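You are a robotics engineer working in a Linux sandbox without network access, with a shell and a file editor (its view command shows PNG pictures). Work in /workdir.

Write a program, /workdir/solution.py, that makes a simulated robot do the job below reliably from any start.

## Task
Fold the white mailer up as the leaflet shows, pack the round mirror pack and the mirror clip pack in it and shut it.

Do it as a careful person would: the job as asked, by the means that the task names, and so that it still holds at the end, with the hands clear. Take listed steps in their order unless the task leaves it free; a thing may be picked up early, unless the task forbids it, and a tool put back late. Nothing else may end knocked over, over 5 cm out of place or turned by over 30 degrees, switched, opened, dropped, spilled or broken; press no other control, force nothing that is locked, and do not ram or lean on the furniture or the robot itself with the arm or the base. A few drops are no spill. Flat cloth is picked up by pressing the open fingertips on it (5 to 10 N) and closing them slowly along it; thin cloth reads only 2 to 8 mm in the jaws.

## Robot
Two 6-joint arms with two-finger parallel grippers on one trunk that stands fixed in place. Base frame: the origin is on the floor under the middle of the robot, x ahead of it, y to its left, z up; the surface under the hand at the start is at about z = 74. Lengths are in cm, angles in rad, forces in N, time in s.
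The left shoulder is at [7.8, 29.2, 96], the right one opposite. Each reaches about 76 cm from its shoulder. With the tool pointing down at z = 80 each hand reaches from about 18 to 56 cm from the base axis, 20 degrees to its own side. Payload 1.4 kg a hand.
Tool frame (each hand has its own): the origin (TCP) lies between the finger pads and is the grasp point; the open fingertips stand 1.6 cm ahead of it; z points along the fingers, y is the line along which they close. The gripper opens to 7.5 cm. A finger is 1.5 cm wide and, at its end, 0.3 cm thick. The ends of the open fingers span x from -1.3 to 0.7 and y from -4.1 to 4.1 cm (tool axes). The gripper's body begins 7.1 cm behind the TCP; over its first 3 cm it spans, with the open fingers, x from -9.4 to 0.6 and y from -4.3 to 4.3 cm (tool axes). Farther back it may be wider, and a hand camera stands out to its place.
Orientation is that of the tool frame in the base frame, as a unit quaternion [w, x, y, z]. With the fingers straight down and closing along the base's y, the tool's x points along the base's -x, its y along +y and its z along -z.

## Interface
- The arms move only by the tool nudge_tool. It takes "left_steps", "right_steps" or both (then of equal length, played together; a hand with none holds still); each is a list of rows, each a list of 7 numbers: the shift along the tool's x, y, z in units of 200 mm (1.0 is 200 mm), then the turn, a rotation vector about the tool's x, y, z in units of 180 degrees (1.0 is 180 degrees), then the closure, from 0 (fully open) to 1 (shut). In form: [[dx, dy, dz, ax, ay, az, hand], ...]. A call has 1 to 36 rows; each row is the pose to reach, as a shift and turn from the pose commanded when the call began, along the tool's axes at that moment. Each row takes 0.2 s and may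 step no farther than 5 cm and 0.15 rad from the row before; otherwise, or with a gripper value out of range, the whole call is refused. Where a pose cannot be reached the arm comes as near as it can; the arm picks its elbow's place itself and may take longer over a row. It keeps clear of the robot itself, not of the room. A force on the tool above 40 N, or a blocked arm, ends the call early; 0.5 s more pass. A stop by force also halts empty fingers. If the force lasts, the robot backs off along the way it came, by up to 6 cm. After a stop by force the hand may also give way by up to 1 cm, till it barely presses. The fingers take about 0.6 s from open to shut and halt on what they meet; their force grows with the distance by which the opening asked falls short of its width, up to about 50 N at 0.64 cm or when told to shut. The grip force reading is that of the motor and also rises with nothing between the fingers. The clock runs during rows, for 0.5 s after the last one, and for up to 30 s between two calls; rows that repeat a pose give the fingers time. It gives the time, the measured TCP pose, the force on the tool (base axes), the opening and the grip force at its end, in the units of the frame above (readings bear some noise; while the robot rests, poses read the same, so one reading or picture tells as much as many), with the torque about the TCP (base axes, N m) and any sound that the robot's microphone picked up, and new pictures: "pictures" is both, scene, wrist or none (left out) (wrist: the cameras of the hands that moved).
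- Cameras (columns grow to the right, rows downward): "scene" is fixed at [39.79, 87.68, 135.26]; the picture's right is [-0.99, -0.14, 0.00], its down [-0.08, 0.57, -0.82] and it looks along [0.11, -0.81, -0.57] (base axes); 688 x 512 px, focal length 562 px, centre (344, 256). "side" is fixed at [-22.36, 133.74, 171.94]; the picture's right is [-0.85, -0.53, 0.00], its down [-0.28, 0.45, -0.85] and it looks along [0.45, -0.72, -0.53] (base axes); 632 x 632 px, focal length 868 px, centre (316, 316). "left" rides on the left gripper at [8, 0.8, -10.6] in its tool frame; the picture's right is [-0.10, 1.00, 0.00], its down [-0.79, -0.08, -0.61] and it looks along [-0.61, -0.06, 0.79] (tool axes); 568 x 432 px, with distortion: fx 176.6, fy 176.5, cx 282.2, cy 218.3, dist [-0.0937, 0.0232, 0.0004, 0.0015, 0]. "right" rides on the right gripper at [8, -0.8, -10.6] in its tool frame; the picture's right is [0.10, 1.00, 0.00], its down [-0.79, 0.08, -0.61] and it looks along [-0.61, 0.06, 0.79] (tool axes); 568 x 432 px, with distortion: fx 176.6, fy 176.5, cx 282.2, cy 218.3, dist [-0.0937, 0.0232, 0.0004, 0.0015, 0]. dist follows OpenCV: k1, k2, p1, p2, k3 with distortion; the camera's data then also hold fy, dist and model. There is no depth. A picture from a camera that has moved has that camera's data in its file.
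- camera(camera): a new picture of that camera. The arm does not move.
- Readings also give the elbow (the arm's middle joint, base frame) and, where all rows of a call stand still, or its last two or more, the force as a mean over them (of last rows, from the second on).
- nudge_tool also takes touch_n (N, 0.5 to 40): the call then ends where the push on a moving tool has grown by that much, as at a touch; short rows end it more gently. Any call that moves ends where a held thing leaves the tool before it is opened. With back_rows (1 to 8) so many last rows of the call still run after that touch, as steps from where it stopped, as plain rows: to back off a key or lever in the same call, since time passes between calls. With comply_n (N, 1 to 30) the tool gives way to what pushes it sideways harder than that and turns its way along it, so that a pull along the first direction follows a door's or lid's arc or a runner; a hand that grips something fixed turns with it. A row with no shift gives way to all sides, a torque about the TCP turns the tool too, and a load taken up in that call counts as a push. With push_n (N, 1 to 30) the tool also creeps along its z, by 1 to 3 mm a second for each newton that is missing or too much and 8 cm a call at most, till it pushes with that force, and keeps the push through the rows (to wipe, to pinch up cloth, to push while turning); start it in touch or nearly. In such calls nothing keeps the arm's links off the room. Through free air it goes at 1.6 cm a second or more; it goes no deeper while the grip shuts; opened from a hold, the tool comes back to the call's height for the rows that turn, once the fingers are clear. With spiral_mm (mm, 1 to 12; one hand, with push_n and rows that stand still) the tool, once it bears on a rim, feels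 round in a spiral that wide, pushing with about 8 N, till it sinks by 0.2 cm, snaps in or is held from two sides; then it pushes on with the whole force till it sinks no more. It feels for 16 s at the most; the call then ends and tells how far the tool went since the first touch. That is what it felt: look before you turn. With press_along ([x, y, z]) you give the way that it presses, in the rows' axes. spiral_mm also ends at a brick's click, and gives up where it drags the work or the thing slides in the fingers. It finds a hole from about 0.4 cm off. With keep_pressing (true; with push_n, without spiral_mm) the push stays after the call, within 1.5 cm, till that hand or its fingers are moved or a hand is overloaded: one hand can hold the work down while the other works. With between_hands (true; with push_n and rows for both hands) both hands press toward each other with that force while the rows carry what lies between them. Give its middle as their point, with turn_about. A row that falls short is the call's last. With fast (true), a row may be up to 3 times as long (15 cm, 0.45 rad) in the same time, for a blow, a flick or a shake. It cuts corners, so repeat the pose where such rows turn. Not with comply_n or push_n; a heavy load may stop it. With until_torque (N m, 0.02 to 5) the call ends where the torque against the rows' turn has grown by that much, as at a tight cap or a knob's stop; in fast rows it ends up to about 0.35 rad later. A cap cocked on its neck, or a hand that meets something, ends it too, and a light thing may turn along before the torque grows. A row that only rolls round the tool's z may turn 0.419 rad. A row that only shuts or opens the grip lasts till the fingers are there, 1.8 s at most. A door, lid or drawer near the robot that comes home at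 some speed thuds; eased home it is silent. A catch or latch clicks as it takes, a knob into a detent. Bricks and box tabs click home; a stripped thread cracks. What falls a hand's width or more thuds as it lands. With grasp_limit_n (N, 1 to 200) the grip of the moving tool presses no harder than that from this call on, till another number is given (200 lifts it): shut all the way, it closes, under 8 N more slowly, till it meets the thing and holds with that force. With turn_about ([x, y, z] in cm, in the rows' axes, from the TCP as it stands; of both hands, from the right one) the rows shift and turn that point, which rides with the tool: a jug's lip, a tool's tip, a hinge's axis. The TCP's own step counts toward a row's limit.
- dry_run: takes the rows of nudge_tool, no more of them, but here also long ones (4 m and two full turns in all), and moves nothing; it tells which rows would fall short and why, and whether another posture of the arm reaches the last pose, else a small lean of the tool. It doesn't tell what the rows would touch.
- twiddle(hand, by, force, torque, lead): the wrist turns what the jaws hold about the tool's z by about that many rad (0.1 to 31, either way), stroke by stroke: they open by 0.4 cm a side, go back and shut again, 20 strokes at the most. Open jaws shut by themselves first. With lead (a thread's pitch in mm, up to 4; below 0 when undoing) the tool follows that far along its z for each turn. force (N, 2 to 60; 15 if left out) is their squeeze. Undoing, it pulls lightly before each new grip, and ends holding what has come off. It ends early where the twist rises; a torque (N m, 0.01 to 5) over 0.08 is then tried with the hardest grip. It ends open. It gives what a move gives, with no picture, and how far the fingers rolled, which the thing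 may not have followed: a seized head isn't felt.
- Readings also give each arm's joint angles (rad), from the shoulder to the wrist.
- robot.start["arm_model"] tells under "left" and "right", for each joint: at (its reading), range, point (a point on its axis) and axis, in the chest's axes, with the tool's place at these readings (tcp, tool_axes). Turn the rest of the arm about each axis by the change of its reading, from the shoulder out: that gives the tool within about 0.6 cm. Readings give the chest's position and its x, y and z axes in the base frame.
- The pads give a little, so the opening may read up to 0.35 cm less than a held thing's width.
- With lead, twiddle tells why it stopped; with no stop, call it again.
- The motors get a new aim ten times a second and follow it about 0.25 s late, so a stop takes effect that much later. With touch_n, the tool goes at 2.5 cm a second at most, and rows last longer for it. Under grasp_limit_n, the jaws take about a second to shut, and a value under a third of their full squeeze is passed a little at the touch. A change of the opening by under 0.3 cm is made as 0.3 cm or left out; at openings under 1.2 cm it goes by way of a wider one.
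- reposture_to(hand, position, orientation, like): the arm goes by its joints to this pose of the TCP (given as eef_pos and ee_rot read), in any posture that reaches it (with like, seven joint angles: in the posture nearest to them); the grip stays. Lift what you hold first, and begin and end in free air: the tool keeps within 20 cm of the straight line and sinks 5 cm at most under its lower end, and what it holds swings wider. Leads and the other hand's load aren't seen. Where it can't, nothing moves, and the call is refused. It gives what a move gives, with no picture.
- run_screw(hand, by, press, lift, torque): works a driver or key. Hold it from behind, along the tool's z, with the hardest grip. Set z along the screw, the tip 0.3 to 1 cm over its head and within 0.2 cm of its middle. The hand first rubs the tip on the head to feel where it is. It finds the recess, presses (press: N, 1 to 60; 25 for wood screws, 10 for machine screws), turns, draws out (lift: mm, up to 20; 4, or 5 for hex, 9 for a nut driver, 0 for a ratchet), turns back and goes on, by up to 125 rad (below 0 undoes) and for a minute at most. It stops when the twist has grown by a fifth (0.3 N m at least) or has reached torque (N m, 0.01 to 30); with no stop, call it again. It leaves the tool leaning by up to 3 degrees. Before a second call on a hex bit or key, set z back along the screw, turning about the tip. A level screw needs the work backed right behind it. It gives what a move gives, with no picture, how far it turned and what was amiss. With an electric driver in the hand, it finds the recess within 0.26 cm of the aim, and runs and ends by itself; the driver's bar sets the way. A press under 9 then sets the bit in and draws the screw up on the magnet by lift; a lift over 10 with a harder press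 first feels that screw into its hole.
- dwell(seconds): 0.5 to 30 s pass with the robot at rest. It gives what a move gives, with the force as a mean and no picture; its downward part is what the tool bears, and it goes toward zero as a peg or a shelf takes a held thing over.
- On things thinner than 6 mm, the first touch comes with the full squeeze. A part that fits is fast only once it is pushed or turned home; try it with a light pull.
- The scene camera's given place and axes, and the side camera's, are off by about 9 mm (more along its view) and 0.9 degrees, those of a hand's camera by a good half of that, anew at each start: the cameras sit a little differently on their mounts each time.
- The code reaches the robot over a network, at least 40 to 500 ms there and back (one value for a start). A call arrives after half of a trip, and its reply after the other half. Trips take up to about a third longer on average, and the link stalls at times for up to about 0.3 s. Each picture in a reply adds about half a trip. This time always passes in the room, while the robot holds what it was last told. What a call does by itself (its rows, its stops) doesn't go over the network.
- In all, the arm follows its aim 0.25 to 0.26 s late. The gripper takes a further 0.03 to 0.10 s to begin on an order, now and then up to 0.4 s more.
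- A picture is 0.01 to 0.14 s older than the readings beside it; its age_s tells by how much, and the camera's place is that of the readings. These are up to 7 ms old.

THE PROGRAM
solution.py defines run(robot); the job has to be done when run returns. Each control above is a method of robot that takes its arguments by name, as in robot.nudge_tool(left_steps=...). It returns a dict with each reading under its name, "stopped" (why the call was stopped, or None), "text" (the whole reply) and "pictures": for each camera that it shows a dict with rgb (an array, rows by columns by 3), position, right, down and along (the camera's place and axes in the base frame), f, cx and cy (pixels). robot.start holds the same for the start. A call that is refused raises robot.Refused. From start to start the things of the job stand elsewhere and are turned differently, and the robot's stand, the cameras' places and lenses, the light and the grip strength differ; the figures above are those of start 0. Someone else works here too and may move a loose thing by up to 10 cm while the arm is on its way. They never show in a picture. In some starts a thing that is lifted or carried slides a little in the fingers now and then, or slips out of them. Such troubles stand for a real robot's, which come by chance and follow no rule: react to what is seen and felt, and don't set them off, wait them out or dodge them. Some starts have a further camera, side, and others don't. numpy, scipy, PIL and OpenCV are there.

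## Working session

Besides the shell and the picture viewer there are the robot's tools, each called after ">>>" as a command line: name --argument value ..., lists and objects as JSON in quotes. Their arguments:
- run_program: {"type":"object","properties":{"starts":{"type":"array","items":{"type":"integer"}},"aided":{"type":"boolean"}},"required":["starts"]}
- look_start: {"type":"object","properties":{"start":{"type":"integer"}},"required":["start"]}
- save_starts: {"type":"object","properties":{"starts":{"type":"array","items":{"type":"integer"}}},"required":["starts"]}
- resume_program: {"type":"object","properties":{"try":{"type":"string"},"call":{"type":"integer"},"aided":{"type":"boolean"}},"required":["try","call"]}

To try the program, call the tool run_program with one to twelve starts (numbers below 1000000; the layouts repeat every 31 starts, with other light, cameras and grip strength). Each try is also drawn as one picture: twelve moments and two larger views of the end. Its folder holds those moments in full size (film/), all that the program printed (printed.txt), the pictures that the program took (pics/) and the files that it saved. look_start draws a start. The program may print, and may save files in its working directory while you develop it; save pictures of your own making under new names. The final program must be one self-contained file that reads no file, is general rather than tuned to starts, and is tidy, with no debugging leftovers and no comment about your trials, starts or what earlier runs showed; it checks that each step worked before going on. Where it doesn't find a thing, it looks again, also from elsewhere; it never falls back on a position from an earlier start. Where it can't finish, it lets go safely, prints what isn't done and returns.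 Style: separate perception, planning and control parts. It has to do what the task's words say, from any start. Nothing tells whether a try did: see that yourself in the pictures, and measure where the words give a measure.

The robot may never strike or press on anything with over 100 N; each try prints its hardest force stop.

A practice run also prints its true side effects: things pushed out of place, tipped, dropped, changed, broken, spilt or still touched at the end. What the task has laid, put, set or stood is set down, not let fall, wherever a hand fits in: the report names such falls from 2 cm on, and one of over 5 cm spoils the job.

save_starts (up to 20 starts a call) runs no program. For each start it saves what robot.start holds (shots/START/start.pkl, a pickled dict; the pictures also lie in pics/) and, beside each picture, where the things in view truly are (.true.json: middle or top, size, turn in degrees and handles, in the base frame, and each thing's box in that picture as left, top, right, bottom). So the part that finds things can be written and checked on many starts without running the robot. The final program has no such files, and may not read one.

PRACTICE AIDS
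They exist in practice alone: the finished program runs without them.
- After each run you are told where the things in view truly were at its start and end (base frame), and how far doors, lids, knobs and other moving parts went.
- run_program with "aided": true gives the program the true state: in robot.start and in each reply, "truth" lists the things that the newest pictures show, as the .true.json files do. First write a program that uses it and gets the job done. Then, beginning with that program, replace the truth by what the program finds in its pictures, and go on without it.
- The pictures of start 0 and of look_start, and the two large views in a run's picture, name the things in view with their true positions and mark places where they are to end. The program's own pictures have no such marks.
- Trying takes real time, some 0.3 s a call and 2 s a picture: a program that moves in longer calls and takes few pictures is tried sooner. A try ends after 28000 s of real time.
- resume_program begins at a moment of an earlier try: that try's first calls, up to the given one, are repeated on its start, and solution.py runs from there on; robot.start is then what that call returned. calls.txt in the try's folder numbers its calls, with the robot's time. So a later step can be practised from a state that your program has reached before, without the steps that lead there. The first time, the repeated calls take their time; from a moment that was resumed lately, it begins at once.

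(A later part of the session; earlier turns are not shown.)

```bash
cd /workdir; ls; ls src; wc -l src/*; cat build.sh; cat src/1_models.py
```

```text
__pycache__
build.sh
chk.py
ctl.py
dev.py
feas.py
fk.py
geo.py
ident.py
lg.sh
mailer.py
mont.py
ops.py
pics
runs
shots
solution.py
src
start0
t.py
t2.py
t3.py
t4.py
t5.py
t6.py
v
vis.py
1_models.py
2_perception.py
3_planning.py
4_control.py
  305 src/1_models.py
  367 src/2_perception.py
  343 src/3_planning.py
  375 src/4_control.py
 1390 total
#!/bin/bash
cd /workdir; cat src/[1-9]_*.py > mailer.py
"""Folds a mailer from its flat blank, packs the two mirror packs in it and shuts it.

Lengths are in cm, forces in N, torques in N m and angles in degrees (arm joints in rad).
The mailer's frame has its origin on the table under the middle of its floor, x toward the lid,
y to the left and z up. The parts of this file: geometry, models, perception, planning, control
and the job itself.
"""
from collections import namedtuple
from dataclasses import dataclass, field, replace

import cv2
import numpy as np
from scipy.ndimage import map_coordinates
from scipy.optimize import least_squares
from scipy.spatial.transform import Rotation


class Trouble(Exception):
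    """A motion was cut short or could not be made; the step may be tried again."""


class GiveUp(Exception):
    """The job cannot be finished."""


# ======================================================================================
# Geometry
# ======================================================================================

EX, EY, UP = np.eye(3)
ZERO = np.zeros(3)
HANDS = ('left', 'right')
SIGN = {'left': 1, 'right': -1}
OTHER = {'left': 'right', 'right': 'left'}


def vec(*values):
    return np.array(values, float)


def cross(a, b):
    return np.stack([a[..., 1] * b[..., 2] - a[..., 2] * b[..., 1],
                     a[..., 2] * b[..., 0] - a[..., 0] * b[..., 2],
                     a[..., 0] * b[..., 1] - a[..., 1] * b[..., 0]], -1)


def from_rotvec(v):
    return cv2.Rodrigues(np.asarray(v, float))[0]


def to_rotvec(R):
    return Rotation.from_matrix(R).as_rotvec()


def turn(axis, degrees):
    return from_rotvec(np.radians(degrees) * axis)


def pose(R=np.eye(3), p=ZERO):
    M = np.eye(4)
    M[:3, :3], M[:3, 3] = R, p
    return M


def inverse(M):
    return pose(M[:3, :3].T, -M[:3, :3].T @ M[:3, 3])


def apply(M, points):
    return np.asarray(points, float) @ M[:3, :3].T + M[:3, 3]


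def twist(x):
    """The pose given by a rotation vector and a shift."""
    return pose(from_rotvec(x[:3]), x[3:6])


def planar(x, y, heading, z=0.0):
    return pose(turn(UP, heading), (x, y, z))


def heading_of(M):
    return np.degrees(np.arctan2(M[1, 0], M[0, 0]))


def wrap(degrees, period=360):
    return (degrees + period / 2) % period - period / 2


def placing(point, p, R):
    """The pose with orientation R that brings its own `point` to p."""
    return pose(R, np.asarray(p, float) - R @ np.asarray(point, float))


def between(A, B, share, point):
    """The pose part way from A to B; `point` moves on a straight line."""
    R = A[:3, :3] @ from_rotvec(share * to_rotvec(A[:3, :3].T @ B[:3, :3]))
    return placing(point, (1 - share) * apply(A, point) + share * apply(B, point), R)


def gap(A, B):
    """Distance (cm) and angle (rad) between two poses."""
    return np.linalg.norm(A[:3, 3] - B[:3, 3]), np.linalg.norm(to_rotvec(A[:3, :3].T @ B[:3, :3]))


# ======================================================================================
# Models: the mailer, the packs, the gripper and the arm
# ======================================================================================

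CARD = 0.3                      # thickness of the board
HALF_DEPTH = 6.65               # floor: middle to the front and back creases
HALF_WIDTH = 10.83              # floor: middle to the side creases
WALL = 6.65                     # height of a wall's panel
LID_CREASE, TUCK_CREASE, TUCK_END = 13.37, 26.32, 32.5
WING_CREASE, WING_END = 9.72, 15.35
EAR_CREASE = 10.5
TOP_CREASE, INNER_CREASE, INNER_END = 17.53, 18.21, 24.65

Panel = namedtuple('Panel', 'parent hinge axis outline')


def lay_out_blank():
    """The panels as they lie in the flat blank. Every crease stands at 90 in the shut box."""
    def both_sides(half):
        return half + [(x, -y) for x, y in reversed(half)]

    panels = {
        'floor': (None, (0, 0), EY, both_sides([(HALF_DEPTH, HALF_WIDTH), (-HALF_DEPTH, HALF_WIDTH)])),
        'front': ('floor', (-HALF_DEPTH, 0), EY,
                  both_sides([(-HALF_DEPTH, EAR_CREASE), (-HALF_DEPTH - WALL, EAR_CREASE)])),
        'back': ('floor', (HALF_DEPTH, 0), -EY, both_sides([(LID_CREASE, EAR_CREASE), (HALF_DEPTH, EAR_CREASE)])),
        'lid': ('back', (LID_CREASE, 0), -EY, both_sides([(TUCK_CREASE, WING_CREASE), (LID_CREASE, WING_CREASE)])),
        'tuck': ('lid', (TUCK_CREASE, 0), -EY,
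                 both_sides([(TUCK_END, 7), (31.8, 8.4), (30.4, 9.1), (TUCK_CREASE, 9.1)]))}
    ear = [(6.95, EAR_CREASE), (13.05, EAR_CREASE), (12.85, 14.2), (11.5, 16.65), (7.4, 16.65), (6.95, 16.3)]
    wing = [(13.75, WING_CREASE), (25.75, WING_CREASE), (23.7, WING_END), (19, WING_END), (17, 14.1),
            (15.2, 12.6), (14.2, 11.3)]
    outer = [(-6.75, HALF_WIDTH), (6.75, HALF_WIDTH), (6.75, TOP_CREASE), (-6.75, TOP_CREASE)]
    top = [(-6.35, TOP_CREASE), (6.35, TOP_CREASE), (6.35, INNER_CREASE), (-6.35, INNER_CREASE)]
    inner = [(-6.35, INNER_CREASE), (6.35, INNER_CREASE), (6.1, INNER_END), (-6.1, INNER_END)]
    for side, s in SIGN.items():
        for name, parent, crease, outline in (
                ('front ear', 'front', EAR_CREASE, [(-x, y) for x, y in reversed(ear)]),
                ('back ear', 'back', EAR_CREASE, ear), ('wing', 'lid', WING_CREASE, wing),
                ('outer', 'floor', HALF_WIDTH, outer), ('top', f'{side} outer', TOP_CREASE, top),
                ('inner', f'{side} top', INNER_CREASE, inner)):
            panels[f'{side} {name}'] = (parent, (0, s * crease), s * EX, [(x, s * y) for x, y in outline][::s])
    return {name: Panel(parent, vec(*hinge, CARD / 2), axis, np.array(outline, float))
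            for name, (parent, hinge, axis, outline) in panels.items()}


PANELS = lay_out_blank()
CREASES = [name for name in PANELS if name != 'floor']


def panel_frames(angles):
    """For each panel, the map from its place in the flat blank to its place when folded."""
    frames = {'floor': np.eye(4)}
    for name in CREASES:
        panel = PANELS[name]
        R = turn(panel.axis, angles.get(name, 0))
        frames[name] = frames[panel.parent] @ pose(R, panel.hinge - R @ panel.hinge)
    return frames


def carried_by(name):
    """A panel and all that hang on it."""
    return [name] + [n for child in CREASES if PANELS[child].parent == name for n in carried_by(child)]


def within(name, points, margin=0.0):
    """Which points of the blank's plane lie in a panel's (convex) outline."""
    corners = PANELS[name].outline
    along = np.roll(corners, -1, 0) - corners
    outward = np.c_[along[:, 1], -along[:, 0]] / np.linalg.norm(along, axis=1)[:, None]
    return (points[..., :2] @ outward.T < (corners * outward).sum(1) + margin).all(-1)


@dataclass
class Mailer:
    frame: np.ndarray
    angles: dict = field(default_factory=lambda: dict.fromkeys(CREASES, 0.0))

    def __getitem__(self, crease):
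        return self.angles[crease]

    def folded(self, changes):
        return Mailer(self.frame, {**self.angles, **changes})

    def shifted(self, x, y, heading):
        return Mailer(self.frame @ planar(x, y, heading), self.angles)

    def mirrored(self):
        return Mailer(self.frame, {' '.join(OTHER.get(word, word) for word in name.split()): angle
                                   for name, angle in self.angles.items()})


Pack = namedtuple('Pack', 'name size colour hand')
PACKS = (Pack('round mirror pack', (5.8, 5.8, 2.1), 'teal', 'left'),
         Pack('mirror clip pack', (8.4, 4.4, 2.0), 'orange', 'right'))

SPAN = 7.5                       # widest opening of the jaws
TIP = vec(-0.3, 0, 1.6)          # middle of the fingertips in the tool frame
DOWN = np.diag([-1.0, 1.0, -1.0])


def block(near, far, counts):
    """Points that fill the solid between two rectangles, each given as (x0, x1, y0, y1, z)."""
    return np.array([(x, y, c[4]) for c in np.linspace(near, far, counts[2])
                     for x in np.linspace(c[0], c[1], counts[0]) for y in np.linspace(c[2], c[3], counts[1])])


FINGER = block((-1.05, 0.45, 0, 0.3, 1.6), (-7, 0.7, 0, 2.6, -7.1), (7, 3, 18))
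HOUSING = (block((-9.4, 0.8, -5.5, 5.5, -7.1), (-9.4, 0.8, -5.5, 5.5, -10.1), (4, 5, 2)),
           block((-7.8, -1, -3.4, 3.4, -10), (-7.8, -1, -3.4, 3.4, -24), (3, 3, 6)))
CAMERA_ARM = block((-2, 10.5, -2.2, 2.2, -10), (-2, 10.5, -2.2, 2.2, -13.5), (5, 2, 2))


def fingers(opening):
    """The finger on the tool's +y side and the one on its -y side."""
    finger = FINGER + opening / 2 * EY
    return finger, finger * (1, -1, 1)


class Arm:
    """Kinematics of one arm, with its calibration and the softness of its joints."""

    JOINTS = [0, 1, 3, 4, 5, 6]
    STIFFNESS = vec(80, 80, 80, 10, 10, 10)             # N m / rad
    DRIFT = vec(-0.0008, 0.0025, 0.003, 0, 0.001, 0)    # rad, where a joint rests off its aim
    LINK_WEIGHTS = vec(1.2, 1.2, 0.8, 1.0) * 0.0981     # N m per cm of lever
    # Expected size of the errors: joint zeros, camera mount, arm base and sag under gravity.
    SPREAD = np.r_[[0.03] * 6, [0.008] * 3, [0.4] * 3, 0.002, 0.004, 0.004, [0.15] * 3, 0.002, 0.002, 0.008, 0.003]

    def __init__(self, model, chest, mount):
        self.home = np.array(model['at'])[self.JOINTS]
        self.low, self.high = np.array(model['range'])[self.JOINTS].T
        self.points = np.array(model['point'])[self.JOINTS] + chest
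        axes = np.array(model['axis'])[self.JOINTS]
        self.axes = axes / np.linalg.norm(axes, axis=1)[:, None]
        self.tool = pose(Rotation.from_matrix(np.array(model['tool_axes']).T).as_matrix(), model['tcp'] + chest)
        self.mount = mount
        self.errors = np.zeros(len(self.SPREAD))

    def chain(self, q):
        """The tool's pose as the robot reads it, and a point and the axis of each joint."""
        R, p = np.eye(3), ZERO
        points, axes = np.empty((6, 3)), np.empty((6, 3))
        for i in range(6):
            points[i], axes[i] = R @ self.points[i] + p, R @ self.axes[i]
            R = R @ from_rotvec(self.axes[i] * (q[i] - self.home[i]))
            p = points[i] - R @ self.points[i]
        return pose(R, p) @ self.tool, points, axes

    def gravity(self, q):
        M, P, A = self.chain(q)
        centres = np.array([(P[1] + P[2]) / 2, (P[2] + P[3]) / 2, P[4], apply(M, (-4.4, 0, -11))])
        return np.array([self.LINK_WEIGHTS[j - 1:] @ (cross(centres[j - 1:] - P[j], -UP) @ A[j])
                         for j in range(1, 5)])

    def true_chain(self, q, errors=None):
        """As chain, but where the tool really is."""
        errors = self.errors if errors is None else errors
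        M, points, axes = self.chain(q + errors[:6] + np.r_[0, errors[18:] * self.gravity(q), 0])
        return twist(errors[12:18]) @ M, points, axes

    def camera(self, q, errors=None):
        errors = self.errors if errors is None else errors
        return self.true_chain(q, errors)[0] @ self.mount @ twist(errors[6:12])

    def solve(self, goal, q, true=True):
        """Joint angles near q that bring the tool to a pose, and the remaining error (about cm)."""
        weights, margin = vec(1, 1, 1, 20, 20, 20), 0.04 if true else 0.0
        for _ in range(30):
            M, points, axes = self.true_chain(q) if true else self.chain(q)
            error = np.r_[goal[:3, 3] - M[:3, 3], to_rotvec(goal[:3, :3] @ M[:3, :3].T)] * weights
            if np.abs(error).max() < 0.004:
                break
            J = np.vstack([cross(axes, M[:3, 3] - points).T, axes.T]) * weights[:, None]
            step = np.linalg.solve(J.T @ J + 0.5 * np.eye(6), J.T @ error)
            blocked = ((q <= self.low + margin) & (step < 0)) | ((q >= self.high - margin) & (step > 0))
            if blocked.any():
                J[:, blocked] = 0
                step = np.linalg.solve(J.T @ J + 0.5 * np.eye(6), J.T @ error)
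            step *= 0.4 / max(0.4, np.abs(step).max())
            q = np.clip(q + step, self.low + margin, self.high - margin)
        return q, np.linalg.norm(error)

    def friction_lag(self, q):
        """How far each joint trails its aim while it moves."""
        P = self.chain(q)[1]
        reach, forearm = np.linalg.norm((P[3] - P[1])[:2]), np.linalg.norm((P[3] - P[2])[:2])
        return vec(0.0068, 0.0075 + 0.0004 * reach, 0.002 + 0.0006 * forearm, 0.0145, 0.015, 0.013)

    def deflection(self, q, wrench):
        """How far the joints' aims must lead for the fingertips to exert a force and a torque."""
        M, points, axes = self.chain(q)
        return (cross(axes, apply(M, TIP) - points) @ wrench[:3] / 100 + axes @ wrench[3:]) / self.STIFFNESS

    def solids(self, q, opening):
        """The arm as a list of convex clouds of points; the last one is the camera's arm."""
        M, joints, _ = self.true_chain(q)
        cube = block((-4, 4, -4, 4, -4), (-4, 4, -4, 4, 4), (2, 2, 2))
        links = [np.vstack([cube + p for p in np.linspace(joints[i], joints[i + 1], 4)]) for i in (1, 2, 3)]
        return links + [apply(M, part) for part in (*fingers(opening), *HOUSING, CAMERA_ARM)]
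```

```bash
cd /workdir; cat src/2_perception.py
```

```text
# ======================================================================================
# Perception
# ======================================================================================

def camera_pose(picture):
    axes = np.array([picture['right'], picture['down'], picture['along']]).T
    return pose(Rotation.from_matrix(axes).as_matrix(), picture['position'])


class View:
    """A hand camera's picture, where it was taken from, and which pixels the robot hides."""

    def __init__(self, picture, camera, solids):
        self.camera = camera
        self.focal, self.centre = vec(picture['f'], picture['fy']), vec(picture['cx'], picture['cy'])
        self.distortion = picture['dist']
        red, green, blue = np.log(cv2.GaussianBlur(picture['rgb'].astype(np.float32), (0, 0), 0.7) + 3).transpose(2, 0, 1)
        self.warmth, self.redness, self.shade = red - blue, red - green, (red + green + blue) / 3
        self.shape = self.shade.shape
        hidden = np.zeros(self.shape, np.uint8)
        for solid in solids:
            uv, ahead = self.project(solid)
            if ahead.sum() > 2:
                cv2.fillConvexPoly(hidden, cv2.convexHull(uv[ahead].astype(np.int32)), 1)
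        self.clear = cv2.dilate(hidden, np.ones((9, 9), np.uint8)) == 0
        # Wood is much warmer in colour than white card, in light and in shadow alike.
        lit = self.clear & (self.shade > np.percentile(self.shade[self.clear], 60) - 0.4)
        self.wood_warmth = np.median(self.warmth[lit & (self.warmth > np.percentile(self.warmth[lit], 92) - 0.22)])
        wood = lit & (np.abs(self.warmth - self.wood_warmth) < 0.08)
        self.wood_redness, self.wood_shade = np.median(self.redness[wood]), np.median(self.shade[wood])
        self.whiteness = np.clip((self.wood_warmth - 0.25 - self.warmth) / 0.12, -1, 1) * self.clear

    def project(self, points):
        """Pixels of base-frame points, and which of them lie well in front of the camera."""
        local = (points - self.camera[:3, 3]) @ self.camera[:3, :3]
        depth = np.maximum(local[..., 2], 0.25 * np.linalg.norm(local[..., :2], axis=-1) + 1e-6)
        x, y = local[..., 0] / depth, local[..., 1] / depth
        k1, k2, p1, p2, k3 = self.distortion
        r = x * x + y * y
        radial = 1 + k1 * r + k2 * r * r + k3 * r ** 3
        bent = np.stack([x * radial + 2 * p1 * x * y + p2 * (r + 2 * x * x),
                         y * radial + p1 * (r + 2 * y * y) + 2 * p2 * x * y], -1)
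        return bent * self.focal + self.centre, local[..., 2] >= depth

    def onto_plane(self, uv, z):
        """The point at height z that a pixel shows."""
        matrix = np.array([[self.focal[0], 0, self.centre[0]], [0, self.focal[1], self.centre[1]], [0, 0, 1]])
        x, y = cv2.undistortPoints(np.array([[uv]], float), matrix, np.array(self.distortion))[0, 0]
        ray = self.camera[:3, :3] @ vec(x, y, 1)
        return self.camera[:3, 3] + ray * (z - self.camera[2, 3]) / min(ray[2], -1e-3)

    @staticmethod
    def sample(image, uv):
        return map_coordinates(image, [uv[..., 1], uv[..., 0]], order=1, mode='nearest')

    def shows(self, uv):
        column, row = np.round(np.moveaxis(uv, -1, 0)).astype(int)
        inside = (row > 1) & (row < self.shape[0] - 2) & (column > 1) & (column < self.shape[1] - 2)
        return inside & self.clear[row * inside, column * inside]


# ---- The table seen from above -------------------------------------------------------

CELL = 0.5
GRID_X, GRID_Y = np.meshgrid(np.arange(0, 100, CELL), np.arange(-75, 75, CELL), indexing='ij')
GRID = np.stack([GRID_X, GRID_Y], -1)


def from_above(view, table):
    """Maps over GRID: seen at all, whiteness, and bare wood."""
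    uv, ahead = view.project(np.dstack([GRID, np.full(GRID_X.shape, table)]))
    seen = ahead & view.shows(uv) & (np.linalg.norm(GRID - view.camera[:2, 3], axis=-1) < 65)
    wood = ((np.abs(view.sample(view.warmth, uv) - view.wood_warmth) < 0.22)
            & (np.abs(view.sample(view.redness, uv) - view.wood_redness) < 0.1)
            & (view.sample(view.shade, uv) > view.wood_shade - 0.75))
    return seen, view.sample(view.whiteness, uv) * seen, wood & seen


def footprint(frame, points, margin=0.0):
    """Which table points (x, y) the flat blank covers."""
    local = (points - frame[:2, 3]) @ frame[:2, :2]
    return np.any([within(name, local, margin) for name in PANELS], axis=0)


def find_blank(view, table):
    """The flat blank's frame, by matching its shape to the white parts of the table."""
    whiteness = from_above(view, table)[1][::2, ::2].astype(np.float32)
    reach = 38
    whiteness = cv2.copyMakeBorder(whiteness, *[reach] * 4, cv2.BORDER_CONSTANT, value=0)
    points = np.stack(np.meshgrid(*[np.arange(-reach, reach + 1.0)] * 2, indexing='ij'), -1)
    best = (-np.inf, None)
    for heading in range(-180, 180, 4):
        inside = footprint(planar(0, 0, heading), points, 0.2).astype(np.uint8)
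        template = 2.0 * inside - cv2.dilate(inside, np.ones((9, 9), np.uint8))
        scores = cv2.matchTemplate(whiteness, template.astype(np.float32), cv2.TM_CCORR)
        i, j = np.unravel_index(scores.argmax(), scores.shape)
        if scores[i, j] > best[0]:
            best = (scores[i, j], planar(*GRID[2 * i, 2 * j], heading, table))
    return Mailer(best[1])


# ---- The mailer's edges in a picture ---------------------------------------------------

def sample_outlines():
    """Points along all outlines: panel index, place, outward normal, and whether it is a cut."""
    rows = []
    for index, (name, panel) in enumerate(PANELS.items()):
        neighbours = [n for n in PANELS if n == panel.parent or PANELS[n].parent == name]
        for a, b in zip(panel.outline, np.roll(panel.outline, -1, 0)):
            length = np.linalg.norm(b - a)
            along = (b - a) / length
            outward = vec(along[1], -along[0])
            for step in np.arange(0.45, length - 0.4, 0.6):
                p = a + step * along
                in_thumb_notch = name == 'front' and p[0] < -13 and abs(p[1]) < 1.4
                on_tab = name.endswith('inner') and abs(p[1]) > 24.5 and 2 < abs(p[0]) < 5
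                if not in_thumb_notch and not on_tab:
                    rows.append((index, *p, *outward, not any(within(n, p + 0.1 * outward) for n in neighbours)))
    rows = np.array(rows)
    flat = np.zeros(len(rows))
    return rows[:, 0].astype(int), np.c_[rows[:, 1:3], flat], np.c_[rows[:, 3:5], flat], rows[:, 5] > 0


RIM_PANEL, RIM_POINT, RIM_NORMAL, RIM_CUT = sample_outlines()
CARRIES = np.array([[name in carried_by(crease) for crease in CREASES] for name in PANELS])
SKYLINE, BROWN_CUT, STEP = range(3)     # card before the table, a cut that faces us, card before card
Edges = namedtuple('Edges', 'panel point uv normal kind')


def world_frames(mailer):
    return mailer.frame @ np.array(list(panel_frames(mailer.angles).values()))


def first_hit(frames, eye, points, skip):
    """Where the rays from the eye to the points first meet a panel, as a share of their length."""
    nearest = np.full(len(points), np.inf)
    for index, name in enumerate(PANELS):
        to_panel = inverse(frames[index])
        origin, rays = apply(to_panel, eye), (points - eye) @ frames[index][:3, :3]
        share = (CARD / 2 - origin[2]) / np.where(np.abs(rays[:, 2]) < 1e-9, 1e-9, rays[:, 2])
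        hit = (share > 0) & (skip != index) & within(name, origin + share[:, None] * rays, 0.1)
        nearest = np.where(hit, np.minimum(nearest, share), nearest)
    return nearest


def expected_edges(view, mailer, panels=None):
    """The edges that a view should show of the mailer."""
    chosen = np.ones(len(RIM_PANEL), bool) if panels is None else np.isin(
        RIM_PANEL, [list(PANELS).index(name) for name in panels])
    panel, cut = RIM_PANEL[chosen], RIM_CUT[chosen]
    frames, eye = world_frames(mailer), view.camera[:3, 3]
    R = frames[panel, :3, :3]
    middle = np.einsum('nij,nj->ni', R, RIM_POINT[chosen] + CARD / 2 * UP) + frames[panel, :3, 3]
    outward, sight = np.einsum('nij,nj->ni', R, RIM_NORMAL[chosen]), eye - middle
    distance = np.linalg.norm(sight, axis=1)
    sight /= distance[:, None]
    squareness = (sight * R[:, :, 2]).sum(1)
    face = R[:, :, 2] * np.sign(squareness)[:, None]
    point = middle + CARD / 2 * face
    along = cross(face, outward)
    across = cross(along, sight) * np.sign((cross(along, sight) * outward).sum(1))[:, None]
    across /= np.linalg.norm(across, axis=1)[:, None] + 1e-9
    band = np.maximum((sight * outward).sum(1), 0) * CARD
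    visible = first_hit(frames, eye, point - 0.15 * outward, panel) > 1 - 0.25 / distance
    beyond = first_hit(frames, eye, point + (band + 0.35)[:, None] * across, panel)
    kind = np.where(np.isinf(beyond), SKYLINE, np.where(cut & (band > 0.12), BROWN_CUT, STEP))
    point = np.where(((kind == SKYLINE) & (band > 0))[:, None], middle, point)
    uv, ahead = view.project(point)
    tangent = view.project(point + 0.05 * along)[0] - uv
    normal = np.c_[-tangent[:, 1], tangent[:, 0]] / (np.linalg.norm(tangent, axis=1)[:, None] + 1e-9)
    normal *= np.sign(((view.project(point + 0.05 * across)[0] - uv) * normal).sum(1))[:, None]
    distinct = (kind == SKYLINE) | (cut & ((kind == BROWN_CUT) | (beyond > 1 + 1.0 / distance)))
    keep = (visible & ahead & distinct & (beyond > 1 - 0.6 / distance) & view.shows(uv)
            & (np.abs((along * sight).sum(1)) < 0.97) & ((np.abs(squareness) > 0.08) | (kind == SKYLINE)))
    return Edges(panel[keep], point[keep], uv[keep], normal[keep], kind[keep])


def edge_strength(view, edges, offsets):
    """How much like the expected edge the picture looks at offsets along each normal (1: quite)."""
    line = edges.uv[:, None] + offsets[None, :, None] * edges.normal[:, None]
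    outside, inside = line + 1.5 * edges.normal[:, None], line - 1.5 * edges.normal[:, None]
    warmer = view.sample(view.warmth, outside) - view.sample(view.warmth, inside)
    lighter = view.sample(view.shade, outside) - view.sample(view.shade, inside)
    kind = edges.kind[:, None]
    strength = np.where(kind == SKYLINE, warmer / 0.25,
                        np.where(kind == BROWN_CUT, (warmer - 0.5 * lighter) / 0.3, np.abs(lighter) / 0.25))
    return strength * view.shows(line)


def match_edges(view, edges, reach):
    """The offset of the best edge within `reach` pixels of each expected one, and its strength."""
    offsets = np.arange(-reach - 0.5, reach + 0.6, 0.5)
    strength = edge_strength(view, edges, offsets)
    peak = (strength[:, 1:-1] >= strength[:, :-2]) & (strength[:, 1:-1] >= strength[:, 2:])
    merit = np.minimum(strength[:, 1:-1], 1.2) * peak * (1 - 0.4 * (offsets[1:-1] / reach) ** 2)
    rows, best = np.arange(len(merit)), merit.argmax(1) + 1
    before, at, after = (strength[rows, best + k] for k in (-1, 0, 1))
    shift = np.clip(0.5 * (before - after) / np.minimum(before - 2 * at + after, -1e-6), -0.5, 0.5)
    return offsets[best] + 0.5 * shift, at * peak[rows, best - 1]


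def refine(views, mailer, slack, reaches, camera_slack=(0.004, 0.12), place_slack=(3.0, 10.0)):
    """Fits the mailer's place, the creases in `slack` and the cameras' poses to the edges seen.

    The slacks are the expected errors. The views' cameras are corrected in place."""
    spread = np.r_[place_slack[0], place_slack[0], place_slack[1], [slack.get(c, 1e-3) for c in CREASES],
                   np.tile(np.repeat(camera_slack, 3), len(views))]
    first_camera, moved = 3 + len(CREASES), np.zeros(len(spread))
    for reach in reaches:
        frames = world_frames(mailer)[1:]
        hinges = np.array([apply(F, PANELS[c].hinge) for F, c in zip(frames, CREASES)])
        axes = np.array([F[:3, :3] @ PANELS[c].axis for F, c in zip(frames, CREASES)])
        rows, misses = [], []
        for k, view in enumerate(views):
            edges = expected_edges(view, mailer)
            offset, strength = match_edges(view, edges, reach)
            slope = np.stack([((view.project(edges.point + 0.01 * e)[0] - edges.uv) * edges.normal).sum(1) / 0.01
                              for e in np.eye(3)], 1)
            J = np.zeros((len(slope), len(spread)))
            J[:, :2] = slope @ mailer.frame[:3, :2]
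            J[:, 2] = np.radians(cross(edges.point - mailer.frame[:3, 3], slope)[:, 2])
            J[:, 3:first_camera] = np.radians(
                (cross(edges.point[:, None] - hinges, slope[:, None]) * axes).sum(2)) * CARRIES[edges.panel]
            J[:, first_camera + 6 * k:first_camera + 6 * k + 6] = -np.c_[
                cross(edges.point - view.camera[:3, 3], slope) @ view.camera[:3, :3], slope @ view.camera[:3, :3]]
            rows.append(J[strength > 0.45])
            misses.append(offset[strength > 0.45])
        J, miss, step = np.vstack(rows), np.concatenate(misses), np.zeros(len(spread))
        for scale in np.geomspace(reach, max(0.6, reach / 6), 6):
            weight = 1 / (1 + ((miss - J @ step) / scale) ** 2) ** 2 / 1.5 ** 2
            step = np.linalg.solve(J.T @ (J * weight[:, None]) + np.diag(spread ** -2.0),
                                   J.T @ (weight * miss) - moved / spread ** 2)
        moved += step
        mailer = mailer.shifted(*step[:3]).folded({c: mailer[c] + d for c, d in zip(CREASES, step[3:])})
        for k, view in enumerate(views):
            view.camera = view.camera @ twist(step[first_camera + 6 * k:])
    return mailer


def support(views, mailer, panels=None):
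    """How many of the expected edge points are found, and how many were expected."""
    found = expected = 0
    for view in views:
        edges = expected_edges(view, mailer, panels)
        offset, strength = match_edges(view, edges, 3)
        found += int(((strength > 0.45) & (np.abs(offset) < 1.5)).sum())
        expected += len(offset)
    return found, expected


def locate_camera(view, blank, reaches=(24, 16, 10, 6, 3, 3)):
    """Corrects a view's camera against the flat blank; tells whether that worked."""
    refine([view], blank, {}, reaches, camera_slack=(0.2, 6.0), place_slack=(1e-4, 1e-4))
    found, expected = support([view], blank)
    return found > 70 and found > 0.6 * expected


def calibrate(arms, sightings, blank):
    """Fits the arms' errors and the blank's place to sightings (hand, joints, camera in the blank's frame)."""
    size = len(Arm.SPREAD)
    spread = np.r_[Arm.SPREAD, Arm.SPREAD, 5, 5, 15, 1]

    def split(x):
        return {'left': x[:size], 'right': x[size:2 * size]}, blank.frame @ planar(*x[2 * size:])

    def misfit(x):
        errors, frame = split(x * spread)
        off = [inverse(arms[hand].camera(q, errors[hand])) @ frame @ camera for hand, q, camera in sightings]
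        return np.r_[np.ravel([np.r_[E[:3, 3] / 0.08, cv2.Rodrigues(E[:3, :3])[0][:, 0] / 0.005] for E in off]), x]

    fit = least_squares(misfit, np.zeros(len(spread)), loss='soft_l1', diff_step=None, max_nfev=40)
    errors, frame = split(fit.x * spread)
    for hand in HANDS:
        arms[hand].errors = errors[hand]
    return Mailer(frame), np.median(np.abs(fit.fun[:6 * len(sightings)]))


# ---- The table's edge, free places and the packs -------------------------------------------

def find_table_edge(views, blank):
    """The x of the table's near edge: the last line before the blank on which the views show a step."""
    table, steps = blank.frame[2, 3], [[] for _ in GRID_X]
    bare = ~footprint(blank.frame, GRID, 1.5)
    for view in views:
        uv, ahead = view.project(np.dstack([GRID, np.full(GRID_X.shape, table)]))
        seen = ahead & view.shows(uv) & bare & (np.abs(GRID_Y - view.camera[1, 3]) < 40)
        looks = np.stack([view.sample(image, uv) for image in (view.shade, view.warmth, view.redness)], -1)
        for i in range(1, len(GRID_X) - 1):
            steps[i].append(np.abs(looks[i + 1] - looks[i - 1]).sum(-1)[seen[i + 1] & seen[i - 1]])
    steps = [np.concatenate(row or [[]]) for row in steps]
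    strength = np.array([np.percentile(row, 30) if len(row) > 40 else 0 for row in steps])
    lines = (strength > 0.15) & (strength >= np.roll(strength, -1)) & (GRID_X[:, 0] < blank.frame[0, 3] - WALL)
    return GRID_X[lines, 0].max(initial=0)


def free_ground(views, table, edge):
    """Map over GRID of the bare table top."""
    seen, _, wood = np.sum([from_above(view, table) for view in views], axis=0)
    return (wood > 0.4 * seen) & (GRID_X > edge)


BEARINGS = np.array([(np.cos(a), np.sin(a)) for a in np.radians(np.arange(0, 360, 15))])
Sighting = namedtuple('Sighting', 'frame misfit share')


def pack_corners(pack):
    return block(*((-pack.size[0] / 2, pack.size[0] / 2, -pack.size[1] / 2, pack.size[1] / 2, z)
                   for z in (0, pack.size[2])), (2, 2, 2))


def pack_blobs(view, pack):
    """The pixels of each patch that has a pack's colour, with the label on it; the largest first."""
    redder = view.redness - view.wood_redness
    depth = -0.13 - redder if pack.colour == 'teal' else 1.3 * np.minimum(redder, (view.warmth - view.wood_warmth) / 2)
    depth = depth * view.clear * (view.shade > view.wood_shade - 2.2)
    count, patches = cv2.connectedComponents(cv2.dilate((depth > 0.09).astype(np.uint8), np.ones((3, 3), np.uint8)))
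    whites = cv2.connectedComponents((view.whiteness > -0.5).astype(np.uint8) * view.clear * (depth < 0.09))[1]
    sizes, blobs = np.bincount(whites.ravel()), []
    for k in np.flatnonzero(np.bincount(patches[depth > 0.28], minlength=count) > 12):
        patch = (patches == k) & (depth > 0.09)
        beside = np.unique(whites[cv2.dilate(patch.astype(np.uint8), np.ones((7, 7), np.uint8)) > 0])
        label = np.isin(whites, beside[sizes[beside] < 2.5 * patch.sum()])
        blobs.append(np.argwhere(patch | cv2.dilate(label.astype(np.uint8), np.ones((2, 2), np.uint8)))[:, ::-1])
    return sorted(blobs, key=len, reverse=True)[:4]


def fit_pack(view, pack, blob, level, hidden):
    """Lays the pack's outline round a blob. Where it is hidden, the outline may reach beyond the blob."""
    corners, extent = pack_corners(pack), (blob @ BEARINGS.T).max(0) + 0.2
    middle = view.onto_plane(blob.mean(0), level + pack.size[2] / 2)
    scale = np.linalg.norm(middle - view.camera[:3, 3]) / view.focal[0]

    def outline(x):
        points = apply(planar(*x, level), corners)
        reach = view.project(points)[0] @ BEARINGS.T
        return (reach.max(0) - extent) * scale, points[reach.argmax(0)]

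    def misfit(x):
        excess, points = outline(x)
        return excess * np.where((excess > 0) & hidden(points), 0.05, 1)

    starts = sorted((vec(*middle[:2], a) for a in range(0, 180, 15)), key=lambda x: np.abs(misfit(x)).sum())
    fit = min((least_squares(misfit, x, loss='soft_l1', f_scale=0.15, x_scale=(1, 1, 15), max_nfev=20)
               for x in starts[:4]), key=lambda fit: fit.cost)
    return Sighting(planar(*fit.x, level), np.abs(fit.fun).mean(), 1 - hidden(outline(fit.x)[1]).mean())


def find_pack(views, pack, mailer):
    """The best sighting of a pack, on the table or on the mailer, or None."""
    frames, best = world_frames(mailer), (np.inf, None)
    for view in views:
        eye = view.camera[:3, 3]

        def hidden(points):
            return ~view.shows(view.project(points)[0]) | (first_hit(frames, eye, points + 0.4 * UP, 0) < 0.99)

        for blob in pack_blobs(view, pack):
            spot = view.onto_plane(blob.mean(0), mailer.frame[2, 3] + 1)
            in_tray = within('floor', apply(inverse(mailer.frame), spot))
            sighting = fit_pack(view, pack, blob, mailer.frame[2, 3] + CARD * in_tray, hidden)
            distance = np.linalg.norm(spot - eye)
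            doubt = sighting.misfit + distance / 100 + 1.5 * (1 - sighting.share)
            if sighting.misfit < 0.1 + distance / 150 and sighting.share > 0.3 and distance < 75 and doubt < best[0]:
                best = (doubt, sighting)
    return best[1]
```

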